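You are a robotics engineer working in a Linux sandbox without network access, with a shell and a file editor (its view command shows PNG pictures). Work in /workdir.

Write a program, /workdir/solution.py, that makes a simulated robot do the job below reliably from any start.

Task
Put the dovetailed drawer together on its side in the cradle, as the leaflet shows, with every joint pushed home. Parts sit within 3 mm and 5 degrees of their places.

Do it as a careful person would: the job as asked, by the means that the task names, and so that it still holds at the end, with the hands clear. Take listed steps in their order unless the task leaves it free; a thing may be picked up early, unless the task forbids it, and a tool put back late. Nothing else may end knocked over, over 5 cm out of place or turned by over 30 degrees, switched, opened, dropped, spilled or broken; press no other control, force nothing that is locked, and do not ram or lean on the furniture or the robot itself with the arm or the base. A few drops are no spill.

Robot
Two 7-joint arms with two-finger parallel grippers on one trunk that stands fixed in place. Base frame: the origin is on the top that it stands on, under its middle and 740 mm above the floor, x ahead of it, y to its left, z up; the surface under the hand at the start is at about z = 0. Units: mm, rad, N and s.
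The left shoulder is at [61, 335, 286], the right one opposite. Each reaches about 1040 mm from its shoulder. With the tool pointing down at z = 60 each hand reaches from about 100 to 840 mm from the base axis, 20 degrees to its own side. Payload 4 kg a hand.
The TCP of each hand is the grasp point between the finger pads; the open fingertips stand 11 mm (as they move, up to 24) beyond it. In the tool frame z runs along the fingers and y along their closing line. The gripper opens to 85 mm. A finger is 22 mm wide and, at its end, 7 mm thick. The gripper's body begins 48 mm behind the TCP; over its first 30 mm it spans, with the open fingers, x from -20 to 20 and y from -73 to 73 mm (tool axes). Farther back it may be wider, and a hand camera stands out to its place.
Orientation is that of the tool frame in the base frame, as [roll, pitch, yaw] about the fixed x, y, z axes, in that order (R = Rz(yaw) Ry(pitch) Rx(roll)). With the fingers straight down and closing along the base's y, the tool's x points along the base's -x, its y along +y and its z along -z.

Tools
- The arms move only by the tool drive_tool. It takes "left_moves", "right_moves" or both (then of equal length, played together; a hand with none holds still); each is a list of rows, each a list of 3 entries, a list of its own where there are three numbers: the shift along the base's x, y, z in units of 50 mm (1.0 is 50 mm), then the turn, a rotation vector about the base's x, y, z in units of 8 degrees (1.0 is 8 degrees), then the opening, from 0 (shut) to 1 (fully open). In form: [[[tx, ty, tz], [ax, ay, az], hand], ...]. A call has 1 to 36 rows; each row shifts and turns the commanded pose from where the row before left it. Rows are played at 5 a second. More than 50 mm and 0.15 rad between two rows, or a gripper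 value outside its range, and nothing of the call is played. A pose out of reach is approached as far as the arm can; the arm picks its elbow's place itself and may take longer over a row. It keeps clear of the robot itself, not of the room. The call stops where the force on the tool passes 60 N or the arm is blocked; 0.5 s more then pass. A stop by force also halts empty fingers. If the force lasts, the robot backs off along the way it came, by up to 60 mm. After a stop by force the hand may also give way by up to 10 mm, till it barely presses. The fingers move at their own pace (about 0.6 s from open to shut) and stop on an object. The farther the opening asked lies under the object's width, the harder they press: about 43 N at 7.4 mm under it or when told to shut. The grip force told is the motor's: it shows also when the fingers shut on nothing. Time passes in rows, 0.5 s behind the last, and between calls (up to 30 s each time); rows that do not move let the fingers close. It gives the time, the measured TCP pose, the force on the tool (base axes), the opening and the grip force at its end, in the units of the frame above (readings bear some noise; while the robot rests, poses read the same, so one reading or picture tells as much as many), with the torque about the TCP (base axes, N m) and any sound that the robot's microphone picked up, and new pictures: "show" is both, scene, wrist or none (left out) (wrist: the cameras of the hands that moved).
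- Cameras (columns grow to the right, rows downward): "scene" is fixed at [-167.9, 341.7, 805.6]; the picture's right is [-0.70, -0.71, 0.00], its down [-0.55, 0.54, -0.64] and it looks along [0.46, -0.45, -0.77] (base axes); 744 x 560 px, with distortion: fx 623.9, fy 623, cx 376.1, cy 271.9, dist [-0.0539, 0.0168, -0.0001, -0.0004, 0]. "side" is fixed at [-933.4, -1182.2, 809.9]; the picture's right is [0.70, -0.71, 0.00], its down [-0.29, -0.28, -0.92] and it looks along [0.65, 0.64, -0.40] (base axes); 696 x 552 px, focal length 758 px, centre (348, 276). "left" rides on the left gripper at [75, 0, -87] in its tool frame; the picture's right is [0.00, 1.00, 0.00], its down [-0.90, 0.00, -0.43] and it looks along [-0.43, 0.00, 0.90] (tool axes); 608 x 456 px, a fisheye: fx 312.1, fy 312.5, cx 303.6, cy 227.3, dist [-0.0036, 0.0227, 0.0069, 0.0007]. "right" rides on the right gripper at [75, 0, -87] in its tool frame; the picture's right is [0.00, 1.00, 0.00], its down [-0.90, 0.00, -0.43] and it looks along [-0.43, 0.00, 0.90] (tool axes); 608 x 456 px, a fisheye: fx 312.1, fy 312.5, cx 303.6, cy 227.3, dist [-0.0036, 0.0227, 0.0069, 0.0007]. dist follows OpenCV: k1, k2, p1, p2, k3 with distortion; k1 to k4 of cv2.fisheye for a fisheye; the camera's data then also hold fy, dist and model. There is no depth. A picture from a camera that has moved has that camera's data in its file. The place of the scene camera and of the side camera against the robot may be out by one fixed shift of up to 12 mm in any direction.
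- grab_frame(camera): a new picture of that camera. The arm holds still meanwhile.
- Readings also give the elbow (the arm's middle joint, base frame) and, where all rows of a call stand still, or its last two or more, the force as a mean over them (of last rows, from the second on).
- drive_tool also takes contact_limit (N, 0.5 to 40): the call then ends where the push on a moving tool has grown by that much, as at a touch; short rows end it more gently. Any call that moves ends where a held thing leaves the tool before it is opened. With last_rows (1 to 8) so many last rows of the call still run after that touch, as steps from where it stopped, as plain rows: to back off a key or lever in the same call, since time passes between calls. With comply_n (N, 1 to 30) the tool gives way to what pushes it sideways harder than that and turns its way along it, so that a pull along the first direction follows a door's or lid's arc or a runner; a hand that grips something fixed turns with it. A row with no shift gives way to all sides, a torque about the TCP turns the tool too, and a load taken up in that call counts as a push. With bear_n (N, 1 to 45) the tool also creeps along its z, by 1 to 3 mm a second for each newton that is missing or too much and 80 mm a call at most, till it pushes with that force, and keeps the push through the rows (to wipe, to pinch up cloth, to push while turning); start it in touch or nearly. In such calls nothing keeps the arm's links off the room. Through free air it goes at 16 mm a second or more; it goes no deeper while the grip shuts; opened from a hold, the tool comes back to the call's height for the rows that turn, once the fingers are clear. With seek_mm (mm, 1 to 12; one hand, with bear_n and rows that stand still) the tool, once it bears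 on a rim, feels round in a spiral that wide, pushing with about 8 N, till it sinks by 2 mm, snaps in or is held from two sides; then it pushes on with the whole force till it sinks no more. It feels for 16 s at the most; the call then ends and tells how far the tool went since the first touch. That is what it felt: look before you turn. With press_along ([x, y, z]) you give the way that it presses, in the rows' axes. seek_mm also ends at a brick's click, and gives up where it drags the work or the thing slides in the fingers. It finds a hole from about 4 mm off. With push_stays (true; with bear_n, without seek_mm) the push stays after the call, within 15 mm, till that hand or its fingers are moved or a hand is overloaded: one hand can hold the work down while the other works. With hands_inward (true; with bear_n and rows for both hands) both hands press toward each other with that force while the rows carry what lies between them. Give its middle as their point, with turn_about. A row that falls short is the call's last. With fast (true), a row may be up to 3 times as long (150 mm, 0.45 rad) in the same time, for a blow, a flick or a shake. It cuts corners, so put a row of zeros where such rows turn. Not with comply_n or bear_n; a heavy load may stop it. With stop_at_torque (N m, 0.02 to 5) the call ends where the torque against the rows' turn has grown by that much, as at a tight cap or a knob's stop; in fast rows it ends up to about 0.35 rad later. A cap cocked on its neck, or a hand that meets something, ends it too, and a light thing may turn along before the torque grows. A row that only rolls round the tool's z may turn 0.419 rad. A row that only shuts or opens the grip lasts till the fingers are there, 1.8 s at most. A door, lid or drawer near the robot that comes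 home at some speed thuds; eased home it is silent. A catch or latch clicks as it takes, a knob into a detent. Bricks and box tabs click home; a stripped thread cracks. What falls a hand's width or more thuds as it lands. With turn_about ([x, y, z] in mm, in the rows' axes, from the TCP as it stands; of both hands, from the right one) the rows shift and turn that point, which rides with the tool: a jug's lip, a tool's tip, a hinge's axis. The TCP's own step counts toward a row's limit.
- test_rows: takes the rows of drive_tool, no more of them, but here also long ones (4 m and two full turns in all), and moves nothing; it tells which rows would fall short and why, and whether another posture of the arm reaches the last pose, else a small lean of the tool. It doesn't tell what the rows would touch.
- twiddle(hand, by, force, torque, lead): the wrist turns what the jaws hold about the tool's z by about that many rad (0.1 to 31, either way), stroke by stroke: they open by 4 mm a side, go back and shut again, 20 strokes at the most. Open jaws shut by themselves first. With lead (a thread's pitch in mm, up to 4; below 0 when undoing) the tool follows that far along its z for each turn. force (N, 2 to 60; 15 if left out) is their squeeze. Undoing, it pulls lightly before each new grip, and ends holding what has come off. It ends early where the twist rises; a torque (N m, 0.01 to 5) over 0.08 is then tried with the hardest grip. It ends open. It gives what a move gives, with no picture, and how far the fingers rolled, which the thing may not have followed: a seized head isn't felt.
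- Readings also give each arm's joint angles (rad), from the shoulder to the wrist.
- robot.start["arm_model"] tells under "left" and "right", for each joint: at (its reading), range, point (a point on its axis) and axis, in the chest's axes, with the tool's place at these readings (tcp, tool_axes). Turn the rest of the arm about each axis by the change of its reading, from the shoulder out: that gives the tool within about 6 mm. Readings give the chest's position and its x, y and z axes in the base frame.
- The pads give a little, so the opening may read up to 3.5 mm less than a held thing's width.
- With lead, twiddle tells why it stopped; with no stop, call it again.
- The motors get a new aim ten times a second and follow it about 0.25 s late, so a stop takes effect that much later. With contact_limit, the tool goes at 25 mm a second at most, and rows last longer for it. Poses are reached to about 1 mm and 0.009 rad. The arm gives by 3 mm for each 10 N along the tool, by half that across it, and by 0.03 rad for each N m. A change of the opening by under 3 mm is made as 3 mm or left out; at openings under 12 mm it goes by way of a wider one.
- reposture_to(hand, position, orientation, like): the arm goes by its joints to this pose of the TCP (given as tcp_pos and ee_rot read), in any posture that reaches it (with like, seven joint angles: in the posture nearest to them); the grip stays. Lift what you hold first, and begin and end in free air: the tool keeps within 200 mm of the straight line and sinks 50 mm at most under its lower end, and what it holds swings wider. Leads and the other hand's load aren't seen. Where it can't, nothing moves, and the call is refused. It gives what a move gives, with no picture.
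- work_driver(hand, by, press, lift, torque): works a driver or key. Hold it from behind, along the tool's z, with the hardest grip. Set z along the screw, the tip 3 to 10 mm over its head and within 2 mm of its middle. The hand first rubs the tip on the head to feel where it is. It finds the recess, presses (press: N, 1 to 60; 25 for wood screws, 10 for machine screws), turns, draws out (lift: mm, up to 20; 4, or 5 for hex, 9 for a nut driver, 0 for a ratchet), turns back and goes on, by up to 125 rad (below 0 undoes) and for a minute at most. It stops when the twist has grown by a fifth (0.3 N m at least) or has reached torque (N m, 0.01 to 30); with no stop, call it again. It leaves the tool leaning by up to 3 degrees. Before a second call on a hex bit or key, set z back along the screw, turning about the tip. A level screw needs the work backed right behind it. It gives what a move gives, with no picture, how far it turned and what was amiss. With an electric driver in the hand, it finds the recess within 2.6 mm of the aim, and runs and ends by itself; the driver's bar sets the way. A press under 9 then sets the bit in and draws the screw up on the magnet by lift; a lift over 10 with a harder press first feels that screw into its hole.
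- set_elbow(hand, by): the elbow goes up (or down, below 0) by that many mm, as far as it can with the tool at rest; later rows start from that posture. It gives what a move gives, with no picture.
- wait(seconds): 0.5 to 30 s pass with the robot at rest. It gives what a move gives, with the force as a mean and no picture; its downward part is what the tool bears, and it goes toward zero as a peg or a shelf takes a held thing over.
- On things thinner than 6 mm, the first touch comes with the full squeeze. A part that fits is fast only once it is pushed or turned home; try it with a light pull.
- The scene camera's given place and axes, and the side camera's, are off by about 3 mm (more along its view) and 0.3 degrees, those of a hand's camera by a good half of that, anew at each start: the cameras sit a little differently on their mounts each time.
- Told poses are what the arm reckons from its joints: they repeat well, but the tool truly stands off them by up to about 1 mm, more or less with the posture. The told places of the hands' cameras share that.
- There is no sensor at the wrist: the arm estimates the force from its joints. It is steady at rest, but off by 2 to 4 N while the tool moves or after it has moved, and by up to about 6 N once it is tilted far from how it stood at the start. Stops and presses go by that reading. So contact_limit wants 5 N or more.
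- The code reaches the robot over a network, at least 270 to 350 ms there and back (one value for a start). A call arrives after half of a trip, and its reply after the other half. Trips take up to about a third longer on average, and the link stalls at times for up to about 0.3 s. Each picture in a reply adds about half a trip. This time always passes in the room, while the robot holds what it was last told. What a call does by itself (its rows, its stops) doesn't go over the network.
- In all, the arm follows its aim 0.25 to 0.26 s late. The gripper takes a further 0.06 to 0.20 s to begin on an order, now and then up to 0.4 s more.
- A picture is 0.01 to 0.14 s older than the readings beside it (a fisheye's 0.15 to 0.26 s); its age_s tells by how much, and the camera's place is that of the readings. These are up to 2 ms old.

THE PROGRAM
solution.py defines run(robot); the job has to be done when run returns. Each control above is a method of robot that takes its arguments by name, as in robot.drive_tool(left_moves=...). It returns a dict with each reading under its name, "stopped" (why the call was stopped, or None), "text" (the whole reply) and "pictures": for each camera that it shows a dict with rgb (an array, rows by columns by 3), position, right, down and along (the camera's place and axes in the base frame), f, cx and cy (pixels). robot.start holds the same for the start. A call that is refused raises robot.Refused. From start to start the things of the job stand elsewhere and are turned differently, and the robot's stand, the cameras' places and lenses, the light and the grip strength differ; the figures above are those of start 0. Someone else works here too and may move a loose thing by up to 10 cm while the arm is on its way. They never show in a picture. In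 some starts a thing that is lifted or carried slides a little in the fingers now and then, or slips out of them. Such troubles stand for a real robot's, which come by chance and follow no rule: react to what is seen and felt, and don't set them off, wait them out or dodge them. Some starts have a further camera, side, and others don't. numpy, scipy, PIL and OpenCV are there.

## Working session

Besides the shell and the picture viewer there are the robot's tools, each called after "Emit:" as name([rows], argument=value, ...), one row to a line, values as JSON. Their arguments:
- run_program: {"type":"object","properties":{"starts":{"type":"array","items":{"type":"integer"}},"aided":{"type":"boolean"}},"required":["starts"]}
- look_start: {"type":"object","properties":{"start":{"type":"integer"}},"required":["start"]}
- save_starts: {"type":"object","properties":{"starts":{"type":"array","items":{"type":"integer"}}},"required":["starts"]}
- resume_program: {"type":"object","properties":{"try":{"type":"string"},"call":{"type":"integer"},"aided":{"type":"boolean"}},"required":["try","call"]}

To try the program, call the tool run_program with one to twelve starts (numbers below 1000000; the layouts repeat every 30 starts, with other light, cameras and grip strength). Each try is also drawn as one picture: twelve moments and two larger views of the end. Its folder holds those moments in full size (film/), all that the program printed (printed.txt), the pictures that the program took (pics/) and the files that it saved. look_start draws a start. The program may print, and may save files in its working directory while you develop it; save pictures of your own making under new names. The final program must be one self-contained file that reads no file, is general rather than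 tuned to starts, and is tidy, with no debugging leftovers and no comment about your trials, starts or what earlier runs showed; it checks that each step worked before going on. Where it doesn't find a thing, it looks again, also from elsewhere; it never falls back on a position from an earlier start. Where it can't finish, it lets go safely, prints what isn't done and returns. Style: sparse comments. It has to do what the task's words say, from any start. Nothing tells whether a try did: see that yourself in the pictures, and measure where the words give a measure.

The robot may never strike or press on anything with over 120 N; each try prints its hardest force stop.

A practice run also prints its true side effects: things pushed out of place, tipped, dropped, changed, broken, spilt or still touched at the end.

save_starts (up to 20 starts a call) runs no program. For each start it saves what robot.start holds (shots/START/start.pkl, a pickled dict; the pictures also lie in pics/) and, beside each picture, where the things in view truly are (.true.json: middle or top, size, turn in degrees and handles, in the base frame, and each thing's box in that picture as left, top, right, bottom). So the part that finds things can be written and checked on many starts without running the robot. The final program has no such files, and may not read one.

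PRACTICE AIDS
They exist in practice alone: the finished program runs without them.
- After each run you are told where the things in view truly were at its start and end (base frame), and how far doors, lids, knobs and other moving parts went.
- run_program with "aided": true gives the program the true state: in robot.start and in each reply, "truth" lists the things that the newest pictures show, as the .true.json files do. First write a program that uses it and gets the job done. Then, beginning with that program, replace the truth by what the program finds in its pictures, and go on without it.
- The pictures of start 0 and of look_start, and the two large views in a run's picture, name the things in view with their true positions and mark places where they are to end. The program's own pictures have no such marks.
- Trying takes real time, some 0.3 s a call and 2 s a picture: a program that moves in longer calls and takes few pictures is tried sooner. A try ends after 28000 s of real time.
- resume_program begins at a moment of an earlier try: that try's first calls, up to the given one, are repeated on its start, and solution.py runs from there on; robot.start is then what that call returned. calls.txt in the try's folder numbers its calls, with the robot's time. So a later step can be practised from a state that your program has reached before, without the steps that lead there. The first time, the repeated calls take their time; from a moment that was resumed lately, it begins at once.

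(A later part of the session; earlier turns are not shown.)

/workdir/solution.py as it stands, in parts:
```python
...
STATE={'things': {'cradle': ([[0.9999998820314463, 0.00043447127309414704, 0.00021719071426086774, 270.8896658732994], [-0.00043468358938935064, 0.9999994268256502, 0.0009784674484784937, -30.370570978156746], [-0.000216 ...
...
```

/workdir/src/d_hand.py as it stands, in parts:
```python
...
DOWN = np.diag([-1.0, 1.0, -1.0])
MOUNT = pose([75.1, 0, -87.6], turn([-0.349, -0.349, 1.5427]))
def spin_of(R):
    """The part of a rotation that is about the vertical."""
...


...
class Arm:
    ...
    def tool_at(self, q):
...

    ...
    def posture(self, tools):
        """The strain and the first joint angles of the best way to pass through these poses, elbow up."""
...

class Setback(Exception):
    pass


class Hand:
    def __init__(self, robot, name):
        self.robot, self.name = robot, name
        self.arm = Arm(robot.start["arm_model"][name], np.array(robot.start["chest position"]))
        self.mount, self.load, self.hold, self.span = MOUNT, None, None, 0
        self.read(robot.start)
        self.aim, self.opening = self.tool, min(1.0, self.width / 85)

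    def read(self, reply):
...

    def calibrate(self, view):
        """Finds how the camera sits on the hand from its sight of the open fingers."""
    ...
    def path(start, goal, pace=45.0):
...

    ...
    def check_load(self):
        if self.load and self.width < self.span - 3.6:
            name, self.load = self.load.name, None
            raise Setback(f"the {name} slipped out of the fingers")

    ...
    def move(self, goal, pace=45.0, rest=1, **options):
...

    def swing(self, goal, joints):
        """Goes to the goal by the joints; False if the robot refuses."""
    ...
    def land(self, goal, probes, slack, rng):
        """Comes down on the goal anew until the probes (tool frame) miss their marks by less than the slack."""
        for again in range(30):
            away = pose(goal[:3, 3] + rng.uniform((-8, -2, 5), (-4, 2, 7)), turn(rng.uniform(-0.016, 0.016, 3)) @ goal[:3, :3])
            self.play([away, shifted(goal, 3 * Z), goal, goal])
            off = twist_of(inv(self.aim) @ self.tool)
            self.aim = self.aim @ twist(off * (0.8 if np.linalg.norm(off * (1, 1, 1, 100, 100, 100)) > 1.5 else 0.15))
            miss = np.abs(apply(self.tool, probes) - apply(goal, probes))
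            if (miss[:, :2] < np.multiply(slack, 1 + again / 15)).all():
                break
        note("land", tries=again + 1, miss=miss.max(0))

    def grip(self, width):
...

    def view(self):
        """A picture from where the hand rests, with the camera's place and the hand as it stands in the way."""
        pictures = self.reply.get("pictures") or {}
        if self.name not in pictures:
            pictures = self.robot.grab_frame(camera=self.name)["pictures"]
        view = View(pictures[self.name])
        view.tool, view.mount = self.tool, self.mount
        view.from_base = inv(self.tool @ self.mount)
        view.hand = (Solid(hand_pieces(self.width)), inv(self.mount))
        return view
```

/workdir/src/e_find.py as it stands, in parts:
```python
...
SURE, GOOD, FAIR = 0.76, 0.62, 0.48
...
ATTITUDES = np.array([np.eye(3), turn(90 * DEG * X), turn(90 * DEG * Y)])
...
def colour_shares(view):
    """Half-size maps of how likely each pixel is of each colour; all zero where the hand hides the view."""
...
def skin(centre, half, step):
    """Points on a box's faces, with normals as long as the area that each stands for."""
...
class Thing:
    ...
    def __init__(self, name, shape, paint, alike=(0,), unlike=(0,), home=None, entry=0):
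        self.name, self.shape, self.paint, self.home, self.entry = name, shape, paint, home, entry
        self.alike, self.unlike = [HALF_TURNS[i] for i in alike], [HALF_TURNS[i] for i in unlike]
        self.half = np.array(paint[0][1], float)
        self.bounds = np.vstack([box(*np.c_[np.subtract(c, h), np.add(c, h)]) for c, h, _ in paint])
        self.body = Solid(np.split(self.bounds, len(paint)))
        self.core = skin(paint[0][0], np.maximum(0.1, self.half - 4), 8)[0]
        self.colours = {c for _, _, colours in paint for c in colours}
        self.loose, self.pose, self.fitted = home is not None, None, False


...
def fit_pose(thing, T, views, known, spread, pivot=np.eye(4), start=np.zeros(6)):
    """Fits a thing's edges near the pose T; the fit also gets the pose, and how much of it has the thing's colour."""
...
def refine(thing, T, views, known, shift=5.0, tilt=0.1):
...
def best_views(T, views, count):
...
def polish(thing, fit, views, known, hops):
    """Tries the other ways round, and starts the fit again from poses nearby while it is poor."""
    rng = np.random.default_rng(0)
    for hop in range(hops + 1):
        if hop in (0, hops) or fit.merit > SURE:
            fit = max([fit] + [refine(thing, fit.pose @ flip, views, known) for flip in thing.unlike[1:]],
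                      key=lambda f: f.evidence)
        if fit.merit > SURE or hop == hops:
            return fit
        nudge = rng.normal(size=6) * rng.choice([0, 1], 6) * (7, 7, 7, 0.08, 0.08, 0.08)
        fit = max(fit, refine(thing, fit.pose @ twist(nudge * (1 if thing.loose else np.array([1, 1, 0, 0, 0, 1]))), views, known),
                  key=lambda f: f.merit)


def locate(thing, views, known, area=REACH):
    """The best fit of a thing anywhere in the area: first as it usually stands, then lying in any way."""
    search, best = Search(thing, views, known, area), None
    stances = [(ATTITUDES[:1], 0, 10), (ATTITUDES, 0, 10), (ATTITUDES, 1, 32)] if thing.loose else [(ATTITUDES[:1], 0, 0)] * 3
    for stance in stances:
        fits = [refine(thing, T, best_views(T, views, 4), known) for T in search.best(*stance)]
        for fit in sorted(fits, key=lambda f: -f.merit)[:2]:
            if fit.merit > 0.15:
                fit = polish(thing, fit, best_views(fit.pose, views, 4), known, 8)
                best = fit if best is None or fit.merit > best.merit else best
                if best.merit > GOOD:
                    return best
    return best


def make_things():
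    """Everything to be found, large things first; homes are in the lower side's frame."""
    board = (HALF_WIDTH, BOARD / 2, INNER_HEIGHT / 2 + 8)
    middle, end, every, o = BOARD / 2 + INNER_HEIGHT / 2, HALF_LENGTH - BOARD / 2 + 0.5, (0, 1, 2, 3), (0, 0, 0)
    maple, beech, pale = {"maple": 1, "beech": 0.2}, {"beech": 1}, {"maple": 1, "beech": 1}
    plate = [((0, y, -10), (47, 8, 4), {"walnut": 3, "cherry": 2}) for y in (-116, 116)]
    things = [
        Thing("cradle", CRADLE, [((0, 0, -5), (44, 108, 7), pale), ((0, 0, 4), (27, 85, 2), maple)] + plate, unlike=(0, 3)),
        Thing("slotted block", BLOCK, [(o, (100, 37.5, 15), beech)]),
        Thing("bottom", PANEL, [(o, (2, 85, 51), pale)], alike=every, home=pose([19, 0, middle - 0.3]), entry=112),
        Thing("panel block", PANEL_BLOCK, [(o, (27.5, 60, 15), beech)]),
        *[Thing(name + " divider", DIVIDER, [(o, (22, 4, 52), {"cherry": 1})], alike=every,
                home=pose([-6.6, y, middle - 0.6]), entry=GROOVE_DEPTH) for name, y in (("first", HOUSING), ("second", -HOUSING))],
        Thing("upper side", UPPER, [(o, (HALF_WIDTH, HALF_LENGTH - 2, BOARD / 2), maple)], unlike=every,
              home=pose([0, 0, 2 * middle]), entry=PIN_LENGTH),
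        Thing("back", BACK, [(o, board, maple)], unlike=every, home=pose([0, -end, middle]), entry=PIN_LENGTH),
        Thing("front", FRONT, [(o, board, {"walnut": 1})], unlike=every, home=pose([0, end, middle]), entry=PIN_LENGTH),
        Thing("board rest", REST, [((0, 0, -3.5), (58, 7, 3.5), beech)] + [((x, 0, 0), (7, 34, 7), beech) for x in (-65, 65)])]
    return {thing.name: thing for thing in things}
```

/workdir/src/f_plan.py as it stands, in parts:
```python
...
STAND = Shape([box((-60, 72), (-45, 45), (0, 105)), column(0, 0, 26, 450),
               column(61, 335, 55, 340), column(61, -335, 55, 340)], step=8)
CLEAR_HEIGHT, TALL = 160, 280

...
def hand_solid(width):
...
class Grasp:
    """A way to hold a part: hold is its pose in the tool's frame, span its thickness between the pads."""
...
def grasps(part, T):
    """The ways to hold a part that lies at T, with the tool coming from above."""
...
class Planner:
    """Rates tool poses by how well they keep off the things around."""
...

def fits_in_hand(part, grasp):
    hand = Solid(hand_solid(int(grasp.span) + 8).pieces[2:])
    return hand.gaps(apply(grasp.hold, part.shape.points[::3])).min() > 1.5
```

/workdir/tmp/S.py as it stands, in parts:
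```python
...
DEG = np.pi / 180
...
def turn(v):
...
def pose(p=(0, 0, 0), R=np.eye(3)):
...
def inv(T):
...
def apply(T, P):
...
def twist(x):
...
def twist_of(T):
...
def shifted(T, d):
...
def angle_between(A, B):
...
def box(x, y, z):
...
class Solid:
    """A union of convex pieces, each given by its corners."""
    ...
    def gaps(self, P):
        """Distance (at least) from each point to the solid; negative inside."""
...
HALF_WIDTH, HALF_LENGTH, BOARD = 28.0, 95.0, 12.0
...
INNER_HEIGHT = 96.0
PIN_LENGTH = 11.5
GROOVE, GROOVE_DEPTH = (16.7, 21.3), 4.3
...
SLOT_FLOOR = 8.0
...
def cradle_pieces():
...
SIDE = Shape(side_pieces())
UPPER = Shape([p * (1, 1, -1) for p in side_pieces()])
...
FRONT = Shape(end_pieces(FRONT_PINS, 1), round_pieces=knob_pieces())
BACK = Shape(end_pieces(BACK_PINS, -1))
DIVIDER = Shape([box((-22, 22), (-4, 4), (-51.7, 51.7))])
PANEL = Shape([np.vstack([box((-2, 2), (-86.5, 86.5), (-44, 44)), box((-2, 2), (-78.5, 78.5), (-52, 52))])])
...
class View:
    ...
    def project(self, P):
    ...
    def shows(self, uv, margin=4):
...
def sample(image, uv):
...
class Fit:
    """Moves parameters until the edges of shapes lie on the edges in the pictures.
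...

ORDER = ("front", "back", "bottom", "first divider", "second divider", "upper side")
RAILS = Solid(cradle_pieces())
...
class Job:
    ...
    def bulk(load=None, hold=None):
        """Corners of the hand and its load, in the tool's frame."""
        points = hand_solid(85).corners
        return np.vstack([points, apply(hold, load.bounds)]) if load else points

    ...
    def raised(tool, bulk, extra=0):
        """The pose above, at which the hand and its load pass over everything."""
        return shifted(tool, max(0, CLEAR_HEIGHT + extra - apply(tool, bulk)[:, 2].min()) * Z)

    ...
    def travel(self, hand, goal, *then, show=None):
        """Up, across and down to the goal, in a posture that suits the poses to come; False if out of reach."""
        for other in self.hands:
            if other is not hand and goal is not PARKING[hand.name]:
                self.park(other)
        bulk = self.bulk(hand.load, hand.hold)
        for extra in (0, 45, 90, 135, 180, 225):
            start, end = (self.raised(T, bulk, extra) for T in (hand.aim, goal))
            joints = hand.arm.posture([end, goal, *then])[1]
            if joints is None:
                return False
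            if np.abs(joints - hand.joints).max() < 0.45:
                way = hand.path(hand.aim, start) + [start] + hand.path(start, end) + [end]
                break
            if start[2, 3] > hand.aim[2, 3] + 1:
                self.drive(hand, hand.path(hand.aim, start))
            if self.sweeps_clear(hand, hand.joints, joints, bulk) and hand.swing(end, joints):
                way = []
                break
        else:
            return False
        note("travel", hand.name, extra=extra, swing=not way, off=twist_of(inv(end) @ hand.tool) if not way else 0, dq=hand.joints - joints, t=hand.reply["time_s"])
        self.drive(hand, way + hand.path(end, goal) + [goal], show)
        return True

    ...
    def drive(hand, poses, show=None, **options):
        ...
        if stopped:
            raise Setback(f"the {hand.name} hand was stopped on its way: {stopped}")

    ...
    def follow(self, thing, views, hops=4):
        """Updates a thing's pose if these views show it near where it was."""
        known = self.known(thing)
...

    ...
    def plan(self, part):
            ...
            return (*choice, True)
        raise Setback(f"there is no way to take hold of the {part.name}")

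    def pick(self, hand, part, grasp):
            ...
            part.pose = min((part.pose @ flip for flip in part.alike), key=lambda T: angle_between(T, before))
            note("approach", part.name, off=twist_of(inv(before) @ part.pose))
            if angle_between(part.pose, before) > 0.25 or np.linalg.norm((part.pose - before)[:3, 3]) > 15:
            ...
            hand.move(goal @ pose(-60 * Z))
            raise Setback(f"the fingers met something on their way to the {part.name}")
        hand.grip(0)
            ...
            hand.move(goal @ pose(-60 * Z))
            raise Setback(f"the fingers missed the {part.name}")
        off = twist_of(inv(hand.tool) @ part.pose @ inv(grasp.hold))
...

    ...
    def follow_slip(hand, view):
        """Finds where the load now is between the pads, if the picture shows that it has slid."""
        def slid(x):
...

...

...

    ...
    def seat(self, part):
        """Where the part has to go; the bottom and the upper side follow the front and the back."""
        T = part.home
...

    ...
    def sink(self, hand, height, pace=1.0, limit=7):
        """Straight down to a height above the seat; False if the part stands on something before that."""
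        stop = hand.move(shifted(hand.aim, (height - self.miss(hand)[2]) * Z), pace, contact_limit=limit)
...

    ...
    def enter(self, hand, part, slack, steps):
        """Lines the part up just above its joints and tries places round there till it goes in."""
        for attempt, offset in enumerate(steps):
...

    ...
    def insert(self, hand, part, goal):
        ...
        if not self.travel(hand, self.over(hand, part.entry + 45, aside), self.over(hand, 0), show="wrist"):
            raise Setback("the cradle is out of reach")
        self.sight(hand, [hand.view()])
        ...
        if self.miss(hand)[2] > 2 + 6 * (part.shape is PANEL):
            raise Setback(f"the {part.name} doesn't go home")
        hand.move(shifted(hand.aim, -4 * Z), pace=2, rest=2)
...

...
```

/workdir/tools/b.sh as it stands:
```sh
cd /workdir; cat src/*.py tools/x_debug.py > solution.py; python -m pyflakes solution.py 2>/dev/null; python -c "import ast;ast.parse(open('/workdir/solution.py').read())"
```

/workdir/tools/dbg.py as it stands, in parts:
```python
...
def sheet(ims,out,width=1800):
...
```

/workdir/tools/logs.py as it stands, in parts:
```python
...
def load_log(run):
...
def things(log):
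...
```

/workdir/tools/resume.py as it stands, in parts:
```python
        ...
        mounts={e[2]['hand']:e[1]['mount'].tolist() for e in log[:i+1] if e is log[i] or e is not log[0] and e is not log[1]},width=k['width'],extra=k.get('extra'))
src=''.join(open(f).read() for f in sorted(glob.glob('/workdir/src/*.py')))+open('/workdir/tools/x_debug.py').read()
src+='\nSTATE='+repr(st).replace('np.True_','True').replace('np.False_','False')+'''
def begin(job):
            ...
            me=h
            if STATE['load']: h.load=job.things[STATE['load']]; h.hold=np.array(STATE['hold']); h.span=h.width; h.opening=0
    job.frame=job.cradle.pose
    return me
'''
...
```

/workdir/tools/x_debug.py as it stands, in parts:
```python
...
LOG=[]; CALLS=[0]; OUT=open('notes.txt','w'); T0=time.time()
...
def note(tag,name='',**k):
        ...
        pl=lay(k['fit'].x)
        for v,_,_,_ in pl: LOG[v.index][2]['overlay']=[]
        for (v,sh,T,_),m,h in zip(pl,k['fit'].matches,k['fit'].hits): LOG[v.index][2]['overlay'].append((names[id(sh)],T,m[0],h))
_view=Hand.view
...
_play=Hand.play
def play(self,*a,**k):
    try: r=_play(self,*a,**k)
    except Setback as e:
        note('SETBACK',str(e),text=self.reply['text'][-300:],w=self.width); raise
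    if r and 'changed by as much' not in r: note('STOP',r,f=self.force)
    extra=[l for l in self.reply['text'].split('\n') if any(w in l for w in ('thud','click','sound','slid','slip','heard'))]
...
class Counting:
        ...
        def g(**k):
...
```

```bash
cd /workdir; python - <<'EOF'
p='src/e_find.py'; s=open(p).read()
s=s.replace('''                      key=lambda f: f.evidence)
        if fit.merit > SURE or hop == hops:''','''                      key=lambda f: f.evidence + 30 * (f.pose[2, 2] > 0.9))
        if fit.merit > SURE or hop == hops:''')
s=s.replace("self.loose, self.pose, self.fitted = home is not None, None, False","self.loose, self.pose, self.fitted, self.leans = home is not None, None, False, False")
s=s.replace("(ATTITUDES, 1, 32)] if thing.loose else [(ATTITUDES[:1], 0, 0)] * 3","(ATTITUDES, 1, 32), (ATTITUDES, 1, 70)]\n    stances = stances if thing.loose else [(ATTITUDES[:1], 0, 0)] * 3")
open(p,'w').write(s)

p='src/d_hand.py'; s=open(p).read()
s=s.replace("self.mount, self.load, self.hold, self.span = MOUNT, None, None, 0","self.mount, self.load, self.span = MOUNT, None, 0\n        self.gripped = self.hold = None")
s=s.replace('''            name, self.load = self.load.name, None
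            raise Setback(f"the {name} slipped out of the fingers")''','''            part, self.load = self.load, None
            part.pose = self.tool @ self.hold
            raise Setback(f"the {part.name} slipped out of the fingers", part)''')
s=s.replace('''class Setback(Exception):
    pass
''','''class Setback(Exception):
    """A step didn't work; lost is the part whose place is no longer known."""

    def __init__(self, why, lost=None):
        super().__init__(why)
        self.lost = lost
''')
s=s.replace('''            self.play([away, shifted(goal, 3 * Z), goal, goal])
''','''            if self.play([away, shifted(goal, 3 * Z), goal, goal], contact_limit=10):
                break
''')
s=s.replace('''        note("land", tries=again + 1, miss=miss.max(0))''','''        note("land", tries=again + 1)''')
s=s.replace("view.tool, view.mount = self.tool, self.mount","view.tool, view.mount, view.gripped = self.tool, self.mount, self.gripped")
open(p,'w').write(s)

p='src/f_plan.py'; s=open(p).read()
a=s.index('def fits_in_hand(')
s=s[:a]+'''def fits_in_hand(part, grasp):
    hand = Solid(hand_solid(int(grasp.span) + 8).pieces[2:])
    return hand.gaps(apply(grasp.hold, part.shape.points[::3])).min() > 1.5


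def suits_fitting(part, grasp):
    """Parts go in held from above, and those that stand on edge by their faces."""
    return abs(grasp.hold[2, 2]) > 0.85 and (grasp.span < 20 or part.shape is UPPER)


class Floor:
    """Knows how far each place on the top is from anything that stands there."""

    def __init__(self, views, things):
        self.origin, self.step = np.array([70.0, -520.0]), 8
        cells = np.dstack(np.meshgrid(np.arange(55), np.arange(110), [0], indexing="ij")) * float(self.step) + (*self.origin, 0)
        bare = np.zeros(cells.shape[:2], bool)
        for view in views:
            uv = view.project(apply(view.from_base, cells))
            bare |= view.shows(uv) & (sample(colour_shares(view)["grey"], uv / 2) > 0.6)
        for solid, T in [(STAND, np.eye(4))] + [(t.body, t.pose) for t in things]:
            for piece in solid.pieces:
                edges = ConvexHull(apply(T, piece)[:, :2]).equations
                bare &= (cells[..., :2] @ edges[:, :2].T + edges[:, 2]).max(-1) > 0
        self.room = self.step * ndimage.distance_transform_edt(np.pad(bare, 1))[1:-1, 1:-1]
        self.spots = cells[::3, ::3].reshape(-1, 3)

    def places(self, part, R, count=3):
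        """The roomiest places for a part that is turned by R, each with a cost."""
        corners = part.shape.corners @ R.T
        outline = skin((0, 0, 0), part.half, 25)[0] @ R.T
        cells = ((self.spots[:, None] + outline)[..., :2] - self.origin) / self.step
        room = ndimage.map_coordinates(self.room, np.moveaxis(cells, 2, 0), order=1).min(1)
        costs = 60 / np.clip(room, 1, 70) + np.linalg.norm((self.spots[:, :2] - (290, 0)) * (2, 1), axis=1) / 300
        chosen = []
        for k in np.argsort(costs):
            if room[k] > 14 and len(chosen) < count and all(np.linalg.norm(self.spots[k] - self.spots[j]) > 70 for j in chosen):
                chosen.append(k)
        return [(costs[k], pose(self.spots[k] - corners[:, 2].min() * Z, R)) for k in chosen]
'''
s=s.replace("CLEAR_HEIGHT, TALL = 160, 280","HEADROOM, TALL = 31, 280")
open(p,'w').write(s)
EOF
cat > src/g_job.py <<'EOF'


# ---------------------------------------------------------------- the job

ORDER = ("front", "back", "bottom", "first divider", "second divider", "upper side")
RAILS = Solid(cradle_pieces())
LOOKOUTS = {"right": [(410, -360), (410, -110), (230, -130), (230, -430)],
            "left": [(410, 300), (410, 80), (230, 60), (230, 250)]}
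PARKING = {"left": pose([300, 450, 360], DOWN), "right": pose([300, -520, 360], DOWN)}
DRAWER_TOP = 129
# how far a fitted part may shift and turn about its foot
PLAYS = {FRONT: (0.3, 0.6, 0.2, 0.01, 0.003, 0.008), BACK: (0.3, 0.6, 0.2, 0.01, 0.003, 0.008),
         PANEL: (0.3, 0.5, 0.2, 0.002, 0.004, 0.002), DIVIDER: (1.5, 0.25, 0.2, 0.003, 0.003, 0.006),
         UPPER: (0.5, 1, 0.5, 0.005, 0.005, 0.004)}
# how far along x and y a part is swayed when it stands on something short of its seat
SWEEPS = {FRONT: (0.3, 0.6), BACK: (0.3, 0.6), PANEL: (1.1, 0), DIVIDER: (0, 0.9), UPPER: (0.8, 0.8)}


class Job:
    def __init__(self, robot):
        self.hands = [Hand(robot, "right"), Hand(robot, "left")]
        self.things = make_things()
        self.cradle, self.parts = self.things["cradle"], [self.things[name] for name in ORDER]
        self.views, self.sights, self.frame = [], [], None
        self.rng = np.random.default_rng(0)

    def known(self, *but):
        held = [hand.load for hand in self.hands]
        return [t for t in self.things.values() if t.pose is not None and t not in but and t not in held]

    def fitted(self):
        return [part for part in self.parts if part.fitted]

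    # ---- getting about

    @staticmethod
    def bulk(load=None, hold=None):
        """Corners of the hand and its load, in the tool's frame."""
        points = hand_solid(85).corners
        return np.vstack([points, apply(hold, load.bounds)]) if load else points

    def skyline(self):
        return max([DRAWER_TOP] + [apply(t.pose, t.bounds)[:, 2].max() for t in self.known()])

    def raised(self, tool, bulk, extra=0):
        """The pose above, at which the hand and its load pass over everything."""
        return shifted(tool, max(0, self.skyline() + HEADROOM + extra - apply(tool, bulk)[:, 2].min()) * Z)

    def sweeps_clear(self, hand, start, end, bulk):
        swept = np.array([apply(hand.arm.tool_at(q), bulk) for q in np.linspace(start, end, 16)])
        low = swept[swept[..., 2] < TALL]
        return swept[..., 2].min() > self.skyline() + 9 and STAND.gaps(swept.reshape(-1, 3)).min() > 8 and \
            low[:, 0].max(initial=0) < max(swept[[0, -1], :, 0].max(), 400) + 15

    def travel(self, hand, goal, *then, show=None):
        """Up, across and down to the goal, in a posture that suits the poses to come; False if out of reach."""
        for other in self.hands:
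            if other is not hand and goal is not PARKING[hand.name]:
                self.park(other)
        bulk = self.bulk(hand.load, hand.hold)
        for extra in (0, 45, 90, 135, 180, 225):
            start, end = (self.raised(T, bulk, extra) for T in (hand.aim, goal))
            joints = hand.arm.posture([end, goal, *then])[1]
            if joints is None:
                return False
            if np.abs(joints - hand.joints).max() < 0.45:
                way = hand.path(hand.aim, start) + [start] + hand.path(start, end) + [end]
                break
            if start[2, 3] > hand.aim[2, 3] + 1:
                self.drive(hand, hand.path(hand.aim, start))
            if self.sweeps_clear(hand, hand.joints, joints, bulk) and hand.swing(end, joints):
                way = []
                break
        else:
            return False
        note("travel", hand.name, extra=extra, swing=not way, t=hand.reply["time_s"])
        self.drive(hand, way + hand.path(end, goal) + [goal], show)
        return True

    @staticmethod
    def drive(hand, poses, show=None):
        stopped = hand.play(poses, show)
        if stopped:
            raise Setback(f"the {hand.name} hand was stopped on its way: {stopped}")

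    def rise(self, hand):
        goal = self.raised(hand.aim, self.bulk(hand.load, hand.hold))
        if goal[2, 3] > hand.aim[2, 3] + 1:
            hand.move(goal, pace=20, rest=0)

    def park(self, hand):
        if np.linalg.norm(hand.aim[:3, 3] - PARKING[hand.name][:3, 3]) > 20:
            self.travel(hand, PARKING[hand.name])

    def nearest_hand(self, point):
        return min(self.hands, key=lambda hand: np.linalg.norm((hand.tool[:3, 3] + hand.arm.shoulder) / 2 - point))

    def look_from(self, hand, spot):
        self.rise(hand)
        hand.opening = 1
        for yaw in (0, -0.4, 0.4, -0.8, 0.8):
            if self.travel(hand, pose(spot, turn(yaw * Z) @ DOWN), show="wrist"):
                return [hand.view()]
        return []

    # ---- finding

    def survey(self, near=None):
        """Looks over the whole top, and closely round a given point; finds all that has moved or is missing."""
        dx, dy = self.rng.uniform((-40, -40), (10, 40)) if self.views else (0, 0)
        self.views = [view for hand in self.hands for x, y in LOOKOUTS[hand.name]
                      for view in self.look_from(hand, [x + dx, y + dy, 330])]
        if near is not None:
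            hand = min(self.hands, key=lambda h: np.linalg.norm(h.arm.shoulder - near))
            self.views += [view for x, y in near[:2] + [(-20, -70), (-20, 70), (60, 0)]
                           for view in self.look_from(hand, [np.clip(x + dx, 160, 430), y + dy, 250])]
        for thing in self.known(self.cradle, *self.fitted()):
            if not self.follow(thing, best_views(thing.pose, self.views, 4)):
                thing.pose = None
        for thing in self.things.values():
            if thing.pose is None:
                self.accept(thing, locate(thing, self.views, self.known()))

    def accept(self, thing, fit):
        if fit is None or fit.merit < (FAIR if thing.loose or thing is self.cradle else 0.3):
            return False
        thing.pose = fit.pose
        return True

    def follow(self, thing, views):
        """Updates a thing's pose if these views show it near where it was."""
        known = self.known(thing)
        return self.accept(thing, polish(thing, refine(thing, thing.pose, views, known, 4, 0.05), views, known, 4))

    def find(self, thing):
        near, thing.pose = None if thing.pose is None else thing.pose[:3, 3], None
        for _ in range(3):
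            self.survey(near)
            if thing.pose is not None:
                return
        raise Setback(f"the {thing.name} is nowhere to be seen")

    # ---- checking

    def examine(self, part, views):
        """Fits a part as it may stand in its joints: at home, too high or leaning."""
        spread = np.multiply(PLAYS[part.shape], (1.5, 1.5, 0, 1, 1, 1)) + (0, 0, 5, 0.08 * (part.shape is not PANEL), 0, 0)
        starts = [(rise, 0) for rise in (0, GROOVE_DEPTH, PIN_LENGTH) if rise <= part.entry]
        starts += [(0, lean) for lean in (-0.2, -0.13, -0.06, 0.06, 0.13, 0.2) if part.half[1] < 50]
        home, known, foot = self.frame @ part.home, self.known(part), pose(-part.half[2] * Z)
        fit = max((fit_pose(part, home, views, known, spread, foot, (0, 0, rise, lean, 0, 0)) for rise, lean in starts),
                  key=lambda f: f.evidence)
        for flip in part.unlike[1:]:
            turned = fit_pose(part, fit.pose @ flip, views, known, PLAYS[part.shape])
            if turned.evidence > fit.evidence + 40:
                fit.pose, fit.merit = turned.pose, 0
        return fit

    def review(self):
        """Looks into the drawer from its open side, and notes which parts lean or are out of their joints."""
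        centre, upper = self.cradle.pose[:3, 3], self.parts[-1]
        hand = self.nearest_hand(centre)
        views = [view for dy in (-45, 45) for view in self.look_from(hand, [centre[0] - 50, centre[1] + dy, 210])]
        self.frame = fit_pose(self.cradle, self.cradle.pose, views, self.known(self.cradle), [1.5, 1.5, 0.7, 0.002, 0.002, 0.004]).pose
        covered = self.parts[2:5] if upper.fitted else []
        for part in self.fitted():
            part.pose = self.frame @ part.home
        for part in [p for p in self.fitted() if p not in covered]:
            fit = self.examine(part, views)
            rise, lean = fit.x[2], abs(fit.x[3])
            part.pose, part.leans = fit.pose, lean > 2 * DEG and part is not upper
            part.fitted = fit.merit > FAIR and rise + lean * HALF_LENGTH * (part is upper) < 2.2
            note("review", part.name, fit=fit, layout=fit.layout, off=fit.x[:6], ok=part.fitted, leans=part.leans)
            if not part.fitted:
                print(f"The {part.name} isn't home.")
        upper.fitted = upper.fitted and all(p.fitted and not p.leans for p in self.parts)

    def straighten(self, part):
        """Shuts the fingers gently round the place where a leaning board should stand."""
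        print(f"The {part.name} leans; setting it upright.")
        goal = self.frame @ part.home @ pose((part.half[2] - 6) * Z, DOWN)
        hand, span = self.nearest_hand(goal[:3, 3]), 2 * part.half[1]
        opening = 46 if part.shape is DIVIDER else 66
        self.rise(hand)
        hand.opening = opening / 85
        if not self.travel(hand, shifted(goal, 45 * Z), goal) or hand.move(goal, pace=5, contact_limit=7):
            raise Setback(f"the fingers can't get round the {part.name}")
        for width in np.arange(opening, span - 5, -5):
            hand.grip(width)
        hand.span = span
        self.release(hand)

    # ---- planning

    @staticmethod
    def takes(part, planner):
        """The grasps that are free where the part is, with their costs."""
        found = [(g.cost + planner.cost(part.pose @ inv(g.hold), g.opening), g) for g in grasps(part, part.pose)]
        return [(cost, g) for cost, g in found if cost < np.inf and fits_in_hand(part, g)]

    def choose(self, part, takes, goals, planner, hands):
        """The hand, grasp and goal that cost least, the strain on the arm included; None if there is no way."""
        options = []
        for (start, grasp), (extra, goal) in itertools.product(takes, goals):
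            tool = goal @ inv(grasp.hold)
            lever = np.linalg.norm(np.cross(tool[:3, 3] - goal[:3, 3], Z))
            options.append((start + extra + 1.5 * planner.cost(tool, int(grasp.span) + 10) + lever / 25, grasp, goal))
        least, best = np.inf, None
        for (cost, grasp, goal), hand in itertools.product(sorted(options, key=lambda option: option[0]), hands):
            if cost + 1 < least:
                start, end = (T @ inv(grasp.hold) for T in (part.pose, goal))
                bulk = self.bulk(part, grasp.hold)
                cost += hand.arm.posture([self.raised(end, bulk, 45), end])[0]
                if not hand.load and cost < least:
                    cost += np.linalg.norm(hand.arm.shoulder - start[:3, 3]) / 500
                    cost += hand.arm.posture([start @ pose(-100 * Z), start, self.raised(start, bulk, 45)])[0]
                if cost < least:
                    least, best = cost, (hand, grasp, goal)
        if best:
            note("plan", part.name, hand=best[0].name, cost=least, span=best[1].span, start=twist_of(part.pose @ inv(best[1].hold) @ pose(R=DOWN)), end=twist_of(best[2] @ inv(best[1].hold) @ pose(R=DOWN)))
        return best

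    def resting_places(self, part):
        """Lists of places to leave a part at: first turned as it goes in, then in any other way that it stays."""
        if part.shape is PANEL:
            block = self.things["panel block"]
            if block.pose is not None:
                slot = pose([*block.pose[:2, 3], SLOT_FLOOR + 52], block.pose[:3, :3])
                yield [(0, slot @ flip) for flip in part.alike]
            return
        floor = Floor(self.views, self.known(part))
        upright = [flip[:3, :3] for flip in part.alike if flip[0, 0] > 0]
        tipped = [turn(90 * DEG * axis) for axis in ((X, -X) if part.shape is UPPER else (X, Y, -Y))]
        for attitudes in (upright, tipped):
            yield [place for R in attitudes for yaw in np.arange(12) * 30 * DEG for place in floor.places(part, turn(yaw * Z) @ R)]

    def carry(self, part, fit=True):
        """Fits a part if it can be held the right way for that, or else sets it down elsewhere for a better hold."""
        planner = Planner(part, self.known(part))
        takes = self.takes(part, planner)
        homes = [(0, self.cradle.pose @ part.home @ flip) for flip in part.alike]
        direct = fit and self.choose(part, [t for t in takes if suits_fitting(part, t[1])], homes, planner, self.hands)
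        choices = (self.choose(part, takes, goals, planner, self.hands) for goals in self.resting_places(part))
        choice = direct or next(filter(None, choices), None)
        if not choice:
            raise Setback(f"there is no way to take hold of the {part.name}", part)
        hand, grasp, goal = choice
        self.pick(hand, part, grasp)
        if direct:
            self.insert(hand, part, goal)
        else:
            self.set_down(hand, part, goal)

    def put_away(self, hand):
        part = hand.load
        planner, held = Planner(part, self.known(part)), [(0, Grasp(hand.hold, hand.span, 0))]
        choice = next(filter(None, (self.choose(part, held, goals, planner, [hand]) for goals in self.resting_places(part))), None)
        if not choice:
            raise Setback(f"there is no place to put the {part.name}")
        self.set_down(hand, part, choice[2])

    # ---- handling

    def pick(self, hand, part, grasp):
        self.rise(hand)
        hand.opening, views = grasp.opening / 85, []
        for back in (100, 50):
            before, goal = part.pose, part.pose @ inv(grasp.hold) @ pose(-back * Z)
            if views:
                hand.move(goal, rest=2, show="wrist")
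            elif not self.travel(hand, goal, goal @ pose(back * Z), show="wrist"):
                raise Setback(f"the {part.name} is out of reach", part)
            views.append(hand.view())
            seen = self.follow(part, views)
            part.pose = min((part.pose @ flip for flip in part.alike), key=lambda T: angle_between(T, before))
            note("approach", part.name, off=twist_of(inv(before) @ part.pose))
            if not seen or angle_between(part.pose, before) > 0.25 or np.linalg.norm((part.pose - before)[:3, 3]) > 15:
                raise Setback(f"the {part.name} isn't where it was seen", part)
        goal = part.pose @ inv(grasp.hold)
        goal[2, 3] += max(0, 1.5 - apply(goal, hand_solid(int(grasp.span)).corners)[:, 2].min())
        hand.move(goal @ pose(-45 * Z), rest=0)
        if hand.move(goal, pace=6, contact_limit=8) and np.linalg.norm((hand.tool - goal)[:3, 3]) > 3:
            hand.move(goal @ pose(-60 * Z), pace=15)
            raise Setback(f"the fingers met something on their way to the {part.name}", part)
        hand.grip(0)
        note("grip", part.name, width=hand.width, squeeze=hand.squeeze, force=hand.force)
        if not grasp.span - 3.6 < hand.width < grasp.span + 5:
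            hand.grip(grasp.opening)
            hand.move(goal @ pose(-60 * Z), pace=15)
            raise Setback(f"the fingers missed the {part.name}", part)
        off = twist_of(inv(hand.tool) @ part.pose @ inv(grasp.hold))
        hand.gripped = hand.hold = twist(off * (1, 0, 1, 0, 1, 0)) @ grasp.hold
        hand.load, hand.span = part, grasp.span
        hand.move(shifted(hand.aim, 30 * Z), pace=10, rest=0)

    @staticmethod
    def follow_slip(hand, view):
        """Finds where the load now is between the pads, if the picture shows that it has slid."""
        def slid(x):
            return pose([x[0], 0, x[1]], turn(x[2] * Y)) @ hand.hold

        def layout(x):
            return [(view, hand.load.shape, inv(hand.mount) @ slid(x), [view.hand])]

        down = -hand.tool[2, :3:2]
        firm = Fit(layout, (0.7, 1, 0.006), (3, 2, 1.4, 1))
        tries = [Fit(layout, (4, 8, 0.08), start=(*(drop * down), tip)) for drop in (0, 5, 11) for tip in (0, -0.1, 0.1)]
        best = max((fit for fit in tries if fit.x[:2] @ down > -2), key=lambda fit: fit.evidence, default=firm)
        moved = best.evidence > firm.evidence + 5 + 0.06 * firm.count
        note("slip", hand.load.name, firm=firm, x=firm.x * (1, 1, 1e3), best=best, bx=best.x * (1, 1, 1e3), moved=moved)
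        if moved:
            view.gripped = hand.gripped = hand.hold = slid(best.x)

    def set_down(self, hand, part, goal):
        def above(height, dx=0):
            return shifted(goal @ pose(dx * X), height * Z) @ inv(hand.hold)

        if not self.travel(hand, above(45), above(0), show="wrist"):
            raise Setback(f"the place for the {part.name} is out of reach")
        view = hand.view()
        self.follow_slip(hand, view)
        fit = max((fit_pose(part, hand.tool @ twist([0, 0, 0, *nudge]) @ hand.hold, [view], [], [1.5] * 3 + [0.03] * 3)
                   for nudge in 0.05 * np.vstack([np.zeros(3), np.eye(3), -np.eye(3)])), key=lambda f: f.evidence)
        note("held", part.name, fit=fit, layout=fit.layout, off=twist_of(inv(hand.tool @ hand.hold) @ fit.pose))
        if fit.quality > FAIR:
            hand.hold = inv(hand.tool) @ fit.pose
        for dx in (0, 1.5, -1.5, 3, -3, 0) if part.shape is PANEL else (0,):
            hand.move(above(28, dx), pace=10)
            hand.move(above(-8, dx), pace=2, contact_limit=6)
            note("down", part.name, off=twist_of(inv(goal) @ hand.tool @ hand.hold), f=hand.force)
            if (hand.tool @ hand.hold)[2, 3] < goal[2, 3] + 10:
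                break
        part.pose = goal
        self.release(hand)

    def release(self, hand):
        hand.load = None
        hand.grip(hand.span + 12)
        hand.move(hand.aim @ pose(-80 * Z), pace=20)

    # ---- fitting

    def sight(self, hand):
        """Takes a picture, and measures the lower side, the fitted parts and the held part against each other."""
        self.sights = self.sights[-3:] + [hand.view()]
        self.follow_slip(hand, self.sights[-1])
        fitted = self.fitted()
        shapes = [SIDE] + [p.shape for p in fitted + [hand.load]]

        def poses(x, view):
            frame, *plays, held = [twist(part) for part in x.reshape(-1, 6)]
            frame = self.cradle.pose @ frame
            stood = [frame @ pose(p.home[:3, 3] * (1, 1, 0)) @ T @ pose(p.home[2, 3] * Z) for p, T in zip(fitted, plays)]
            return [frame, *stood, view.tool @ held @ view.gripped]

        def layout(x):
            scenes = [(view, [(shape, view.from_base @ T) for shape, T in zip(shapes, poses(x, view))]) for view in self.sights]
            return [(view, shape, T, [view.hand, (RAILS, placed[0][1])] + placed[:i] + placed[i + 1:])
                    for view, placed in scenes for i, (shape, T) in enumerate(placed)]

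        spread = [2, 2, 1, 0.003, 0.003, 0.005] + [s for p in fitted for s in PLAYS[p.shape]] + [0.6, 0.2, 0.7, 0.003, 0.005, 0.003]
        start = np.r_[twist_of(inv(self.cradle.pose) @ self.frame), np.zeros(len(spread) - 12), twist_of(hand.hold @ inv(hand.gripped))]
        fit = Fit(layout, spread, (6, 4, 3, 2, 1.4, 1, 1), start)
        self.frame, *rest = poses(fit.x, self.sights[-1])
        for part, T in zip(fitted + [hand.load], rest):
            part.pose = T
        hand.hold = inv(hand.tool) @ hand.load.pose
        note("sight", hand.load.name, fit=fit, layout=layout, x=[fit.x[:6], fit.x[-6:]])

    def seat(self, part):
        """Where the part has to go; the bottom and the upper side follow the front and the back."""
        T = part.home
        if part.half[1] > 50:
            level = (0, 0, INNER_HEIGHT / 2)
            a, b = (apply(inv(self.frame) @ end.pose, level) - apply(end.home, level) for end in self.parts[:2])
            T = pose((a + b) / 2 * (1, 1, 0), turn((b - a)[0] / (2 * HALF_LENGTH - BOARD) * Z)) @ T
        return pose((self.frame @ T)[:3, 3], turn(spin_of((self.frame @ T)[:3, :3]) * Z))

    def over(self, hand, height, offset=(0, 0)):
        return self.seat(hand.load) @ pose([*offset, height]) @ inv(hand.hold)

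    def miss(self, hand):
        return twist_of(inv(self.seat(hand.load)) @ hand.tool @ hand.hold)

    def measure(self, hand, part):
        """Sights the part against its joints from beside them, where it doesn't hide them, and then from over them."""
        if part.shape is UPPER:
            camera = inv(hand.hold) @ hand.mount
            eye, ray = camera[:3, 3], camera[:3, :3] @ (0, -0.2, 1)
            seen = eye[1] - ray[1] * eye[2] / min(ray[2], -0.5)
            asides = [(-66, end.home[1, 3] - seen) for end in self.parts[:2]]
        else:
            asides = [(-12, 0) if part.shape is PANEL else (-8 * (part.shape is DIVIDER), np.sign(part.home[1, 3]) * 14)]
        hand.move(self.over(hand, part.entry + 16), pace=8, rest=0, contact_limit=10)
        for offset in asides:
            hand.move(self.over(hand, part.entry + 16, offset), pace=25, rest=2, show="wrist")
            self.sight(hand)
        hand.move(self.over(hand, part.entry + 16), pace=25, rest=0)
        hand.move(self.over(hand, part.entry + 7, (-1, 0)), pace=8, rest=2, show="wrist", contact_limit=10)
        self.sight(hand)

    def line_up(self, hand, height, offset, slack):
        part = hand.load
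        foot = box(*np.c_[-part.half, part.half])[::2]
        hand.land(self.over(hand, height, offset), apply(hand.hold, foot), slack, self.rng)
        note("lined", part.name, miss=self.miss(hand))

    def sink(self, hand, height, pace=1.0, limit=7):
        """Straight down to a height above the seat; False if the part stands on something before that."""
        stop = hand.move(shifted(hand.aim, (height - self.miss(hand)[2]) * Z), pace, contact_limit=limit)
        note("sink", hand.load.name, to=height, miss=self.miss(hand), f=hand.force, stop=bool(stop))
        return self.miss(hand)[2] < max(height, 0) + 2

    def sway(self, hand, top, bottom, sweep, rows, middle=(0, 0)):
        """Sinks while going to and fro, so that an edge finds its groove."""
        phases = self.rng.uniform(0, 2 * np.pi, 2) + np.outer(np.arange(rows), (0.6, 0.45))
        heights, offsets = np.linspace(top, bottom, rows), middle + np.multiply(sweep, np.sin(phases))
        way = [shifted(hand.aim, (top - self.miss(hand)[2]) * Z)] + [self.over(hand, h, d) for h, d in zip(heights, offsets)]
        stop = hand.play(way + [self.over(hand, bottom, middle)] * 2, contact_limit=10)
        note("sway", hand.load.name, to=bottom, miss=self.miss(hand), f=hand.force, stop=bool(stop))
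        return self.miss(hand)[2] < max(bottom, 0) + 2

    def bed_in(self, hand, scales):
        sweep = np.array(SWEEPS[hand.load.shape])
        return self.sink(hand, -2, limit=9) or any(self.sway(hand, self.miss(hand)[2] + 2, -2, k * sweep, 26) for k in scales)

    def enter(self, hand, part, slack, offsets, scales):
        """Lines the part up just above its joints and tries places round there till it goes in."""
        for attempt, offset in enumerate(offsets):
            if attempt % 2 == 0:
                self.measure(hand, part)
            self.line_up(hand, part.entry + 3, offset, slack)
            if (part.entry < 5 or self.sink(hand, part.entry - 5)) and self.bed_in(hand, scales):
                return True
            hand.move(shifted(hand.aim, (part.entry + 6 - self.miss(hand)[2]) * Z), pace=4, rest=0)
            self.sights = []
        return False

    def slide_bottom(self, hand, part):
        """The front and the back give way to the bottom, and drop onto its ends as it sways past their grooves."""
        self.measure(hand, part)
        self.line_up(hand, part.entry + 4, (0, 0), (0.35, 0.5))
        if self.sink(hand, 76, 2) and self.sway(hand, 76, 38, (1.3, 0), 53, (-0.4, 0)):
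            self.sink(hand, 8, 2)
        return self.miss(hand)[2] < 30 and self.bed_in(hand, (0.6, 1, 1.4, 0.8, 1.8, 1))

    def insert(self, hand, part, goal):
        flip = min(part.alike, key=lambda f: angle_between(self.cradle.pose @ part.home @ f, goal))
        hand.gripped = hand.hold = hand.hold @ flip
        self.frame, self.sights = self.cradle.pose, []
        for other in self.fitted():
            other.pose = self.frame @ other.home
        aside = (-45, 0) if part.half[1] > 50 else (-14 * (part.shape is DIVIDER), -np.sign(part.home[1, 3]) * 18)
        if not self.travel(hand, self.over(hand, part.entry + 45, aside), self.over(hand, 0), show="wrist"):
            raise Setback("the cradle is out of reach")
        self.sight(hand)
        hand.move(self.over(hand, part.entry + 45, (-6, 0)), pace=15)
        steps = np.array([0, 0.4, -0.4, -0.8, 0, 0.8, 1.2, -1.2])[:, None]
        if part.shape is PANEL:
            home = self.slide_bottom(hand, part)
        elif part.shape is DIVIDER:
            home = self.enter(hand, part, (0.5, 0.15), steps[:5] * (0, 1), (0.8, 1.4))
        elif part.shape is UPPER:
            home = self.enter(hand, part, (0.25, 0.35), steps[:6] * (1, 0), (0.7, 1, 1.4, 1))
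        else:
            home = self.enter(hand, part, (0.2, 0.35), steps * (1, 0), (1,))
        if not home:
            raise Setback(f"the {part.name} doesn't go home")
        hand.move(shifted(hand.aim, -4 * Z), pace=2, rest=2)
        note("press", part.name, miss=self.miss(hand), force=hand.force)
        hand.move(shifted(hand.aim, max(0, hand.tool[2, 3] - hand.aim[2, 3] - 1) * Z), pace=2)
        note("relax", part.name, miss=self.miss(hand), force=hand.force)
        part.pose, part.fitted = hand.tool @ hand.hold, True
        self.release(hand)

    # ---- the whole

    def on_drawer(self, part):
        points = apply(inv(self.cradle.pose) @ part.pose, part.core)
        return (np.abs(points[:, :2]) < (HALF_WIDTH + 6, HALF_LENGTH + 6)).all(1).any()

    def advance(self, part):
        """One step toward getting this part home."""
        if self.cradle.pose is None:
            self.find(self.cradle)
        astray = [p for p in self.known(part, *self.fitted()) if p.loose and self.on_drawer(p)]
        if astray:
            self.carry(max(astray, key=lambda p: p.pose[2, 3]), fit=False)
        elif part.fitted:
            self.straighten(part)
        else:
            if part.pose is None:
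                self.find(part)
            self.carry(part)
        if self.fitted():
            self.review()

    def recover(self, lost):
        for hand in self.hands:
            self.rise(hand)
            if hand.load:
                self.put_away(hand)
        if self.fitted():
            self.review()
        if lost:
            self.find(lost)

    def work(self):
        trouble = None
        for _ in range(30):
            try:
                if trouble:
                    self.recover(trouble.lost)
                trouble, part = None, next((p for p in self.parts if p.leans or not p.fitted), None)
                if part is None:
                    break
                self.advance(part)
            except Setback as why:
                print(f"Setback: {why}.")
                note("SETBACK", str(why))
                trouble = why
                self.setbacks += 1
                if self.setbacks > 5:
                    return
        for hand in self.hands:
            self.park(hand)

    def run(self):
        self.setbacks = 0
        for hand in self.hands:
            hand.calibrate(hand.view())
            hand.move(pose([*hand.aim[:2, 3], max(340, hand.aim[2, 3])], hand.aim[:3, :3]))
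        self.survey()
        self.work()


def run(robot):
    Job(robot).run()
EOF
python - <<'EOF'
p='/workdir/tools/x_debug.py'; s=open(p).read()
s=s.replace('''    try: r=_play(self,*a,**k)
    except Setback as e:
        note('SETBACK',str(e),text=self.reply['text'][-300:],w=self.width); raise
''','''    r=_play(self,*a,**k)
''')
s=s.replace("for (v,sh,T,_),m,h in zip(pl,k['fit'].matches,k['fit'].hits): LOG[v.index][2]['overlay'].append((names[id(sh)],T,m[0],h))","for (v,sh,T,_),m,h in zip(pl,k['fit'].matches,k['fit'].hits): LOG[v.index][2]['overlay'].append((names[id(sh)],T,m[0],h))")
s=s.replace("for v,_,_,_ in pl: LOG[v.index][2]['overlay']=[]","for v,_,_,_ in pl:\n            if tag!='review' or 'overlay' not in LOG[v.index][2]: LOG[v.index][2]['overlay']=[]")
open(p,'w').write(s)
p='/workdir/tools/resume.py'; s=open(p).read()
s=s.replace("h.hold=np.array(STATE['hold']);","h.gripped=h.hold=np.array(STATE['hold']);").replace("job.frame=job.cradle.pose\n","job.frame=job.cradle.pose; job.setbacks=0\n")
open(p,'w').write(s)
EOF
bash tools/b.sh
cat > tools/t22.py <<'EOF'
# offline: floor map and plans for fallen parts
from logs import *
S.note=lambda tag,name='',**k: print('  ',tag,name,{a:(np.round(b,2) if not isinstance(b,str) else b) for a,b in k.items()}) if tag=='plan' else None
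class R:
    def __init__(s,n): s.start=pickle.load(open(f'shots/{n%30}/start.pkl','rb'))
ims=[]
for run in sys.argv[1:]:
    log=load_log(run); job=Job(R(int(run.split('start')[1]))); job.views=[v for t,v,k in log[2:10]]
    for n,(p,f) in log[10][2]['things'].items(): job.things[n].pose=p
    fl=Floor(job.views,job.known()); ims.append(cv2.resize(cv2.applyColorMap(np.clip(fl.room*2.5,0,255).astype(np.uint8),cv2.COLORMAP_JET)[::-1,::-1,::-1],None,fx=5,fy=5,interpolation=0))
    for name,Rm in (('back',turn(90*DEG*X)),('first divider',turn(90*DEG*X)),('upper side',turn(180*DEG*X))):
        part=job.things[name]; old=part.pose; pl=fl.places(part,turn(0.7*Z)@Rm)
        print(run,name,len(pl))
        if not pl: continue
        part.pose=pl[-1][1]; t0=time.time(); planner=Planner(part,job.known(part)); takes=job.takes(part,planner); t1=time.time()
        for goals in job.resting_places(part):
            c=job.choose(part,takes,goals,planner,job.hands); print('    takes',len(takes),'goals',len(goals),bool(c),'%.1f %.1f s'%(t1-t0,time.time()-t1))
            if c: break
        part.pose=old
sheet(ims,'tmp/a.png',1700)
EOF
export OMP_NUM_THREADS=1 OPENBLAS_NUM_THREADS=1; python tools/t22.py 022_start92 022_start93 022_start104 | cut -c1-230
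```

```text
022_start92 back 3
   plan back {'hand': 'right', 'cost': np.float64(13.53), 'span': np.float64(56.0), 'start': array([ 415.74, -243.56,   21.77,    0.23,    0.49,   -0.85]), 'end': array([203.66,   0.11,  74.47,   1.33,  -0.36,   2.31])}
    takes 42 goals 36 True 0.1 0.2 s
022_start92 first divider 3
   plan first divider {'hand': 'right', 'cost': np.float64(14.27), 'span': np.float64(44.0), 'start': array([ 422.19, -251.22,   23.49,    0.23,    0.49,   -0.85]), 'end': array([206.87,  -1.74,  76.83,   1.33,  -0.36,   2.31])}
    takes 42 goals 72 True 0.1 0.2 s
022_start92 upper side 3
    takes 12 goals 30 False 0.1 0.0 s
   plan upper side {'hand': 'right', 'cost': np.float64(11.28), 'span': np.float64(56.0), 'start': array([200.79, 158.7 ,  20.15,   0.34,   0.73,  -0.82]), 'end': array([177.75,  15.07, 149.  ,  -0.21,  -0.77,  -0.5 ])}
    takes 12 goals 72 True 0.1 0.3 s
022_start93 back 3
   plan back {'hand': 'right', 'cost': np.float64(12.25), 'span': np.float64(56.0), 'start': array([449.48, -39.12,  21.77,   0.23,   0.49,  -0.85]), 'end': array([150.23, 128.  ,  89.58,  -0.  ,  -1.05,  -0.  ])}
    takes 11 goals 36 True 0.1 0.1 s
022_start93 first divider 3
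   plan first divider {'hand': 'right', 'cost': np.float64(12.1), 'span': np.float64(44.0), 'start': array([430.  , -16.  ,  23.49,   0.23,   0.49,  -0.85]), 'end': array([146.51, 128.  ,  51.7 ,  -0.  ,  -1.05,  -0.  ])}
    takes 16 goals 72 True 0.1 0.2 s
022_start93 upper side 3
    takes 5 goals 30 False 0.1 0.0 s
   plan upper side {'hand': 'right', 'cost': np.float64(12.17), 'span': np.float64(56.0), 'start': array([ 218.18, -365.95,   21.77,    0.23,    0.49,   -0.85]), 'end': array([150.23, 128.  , 176.  ,  -0.  ,  -1.05,  -0.  ])}
    takes 5 goals 72 True 0.1 0.2 s
022_start104 back 3
   plan back {'hand': 'left', 'cost': np.float64(11.57), 'span': np.float64(56.0), 'start': array([122.52, -88.88,  20.15,   0.34,   0.73,  -0.82]), 'end': array([ 129.75, -119.07,   29.12,    0.21,   -0.77,    0.5 ])}
    takes 53 goals 36 True 0.1 0.6 s
022_start104 first divider 3
   plan first divider {'hand': 'right', 'cost': np.float64(12.5), 'span': np.float64(44.0), 'start': array([166.  , 152.  ,  23.49,   0.23,   0.49,  -0.85]), 'end': array([290.51, 176.  ,  51.7 ,  -0.  ,  -1.05,  -0.  ])}
    takes 39 goals 72 True 0.1 0.1 s
022_start104 upper side 3
    takes 35 goals 30 False 0.1 0.1 s
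   plan upper side {'hand': 'left', 'cost': np.float64(11.37), 'span': np.float64(56.0), 'start': array([148.61, 196.65,  20.15,   0.34,   0.73,  -0.82]), 'end': array([367.85, -64.  ,  68.  ,  -0.  ,  -0.79,  -0.  ])}
    takes 35 goals 72 True 0.1 0.4 s
```

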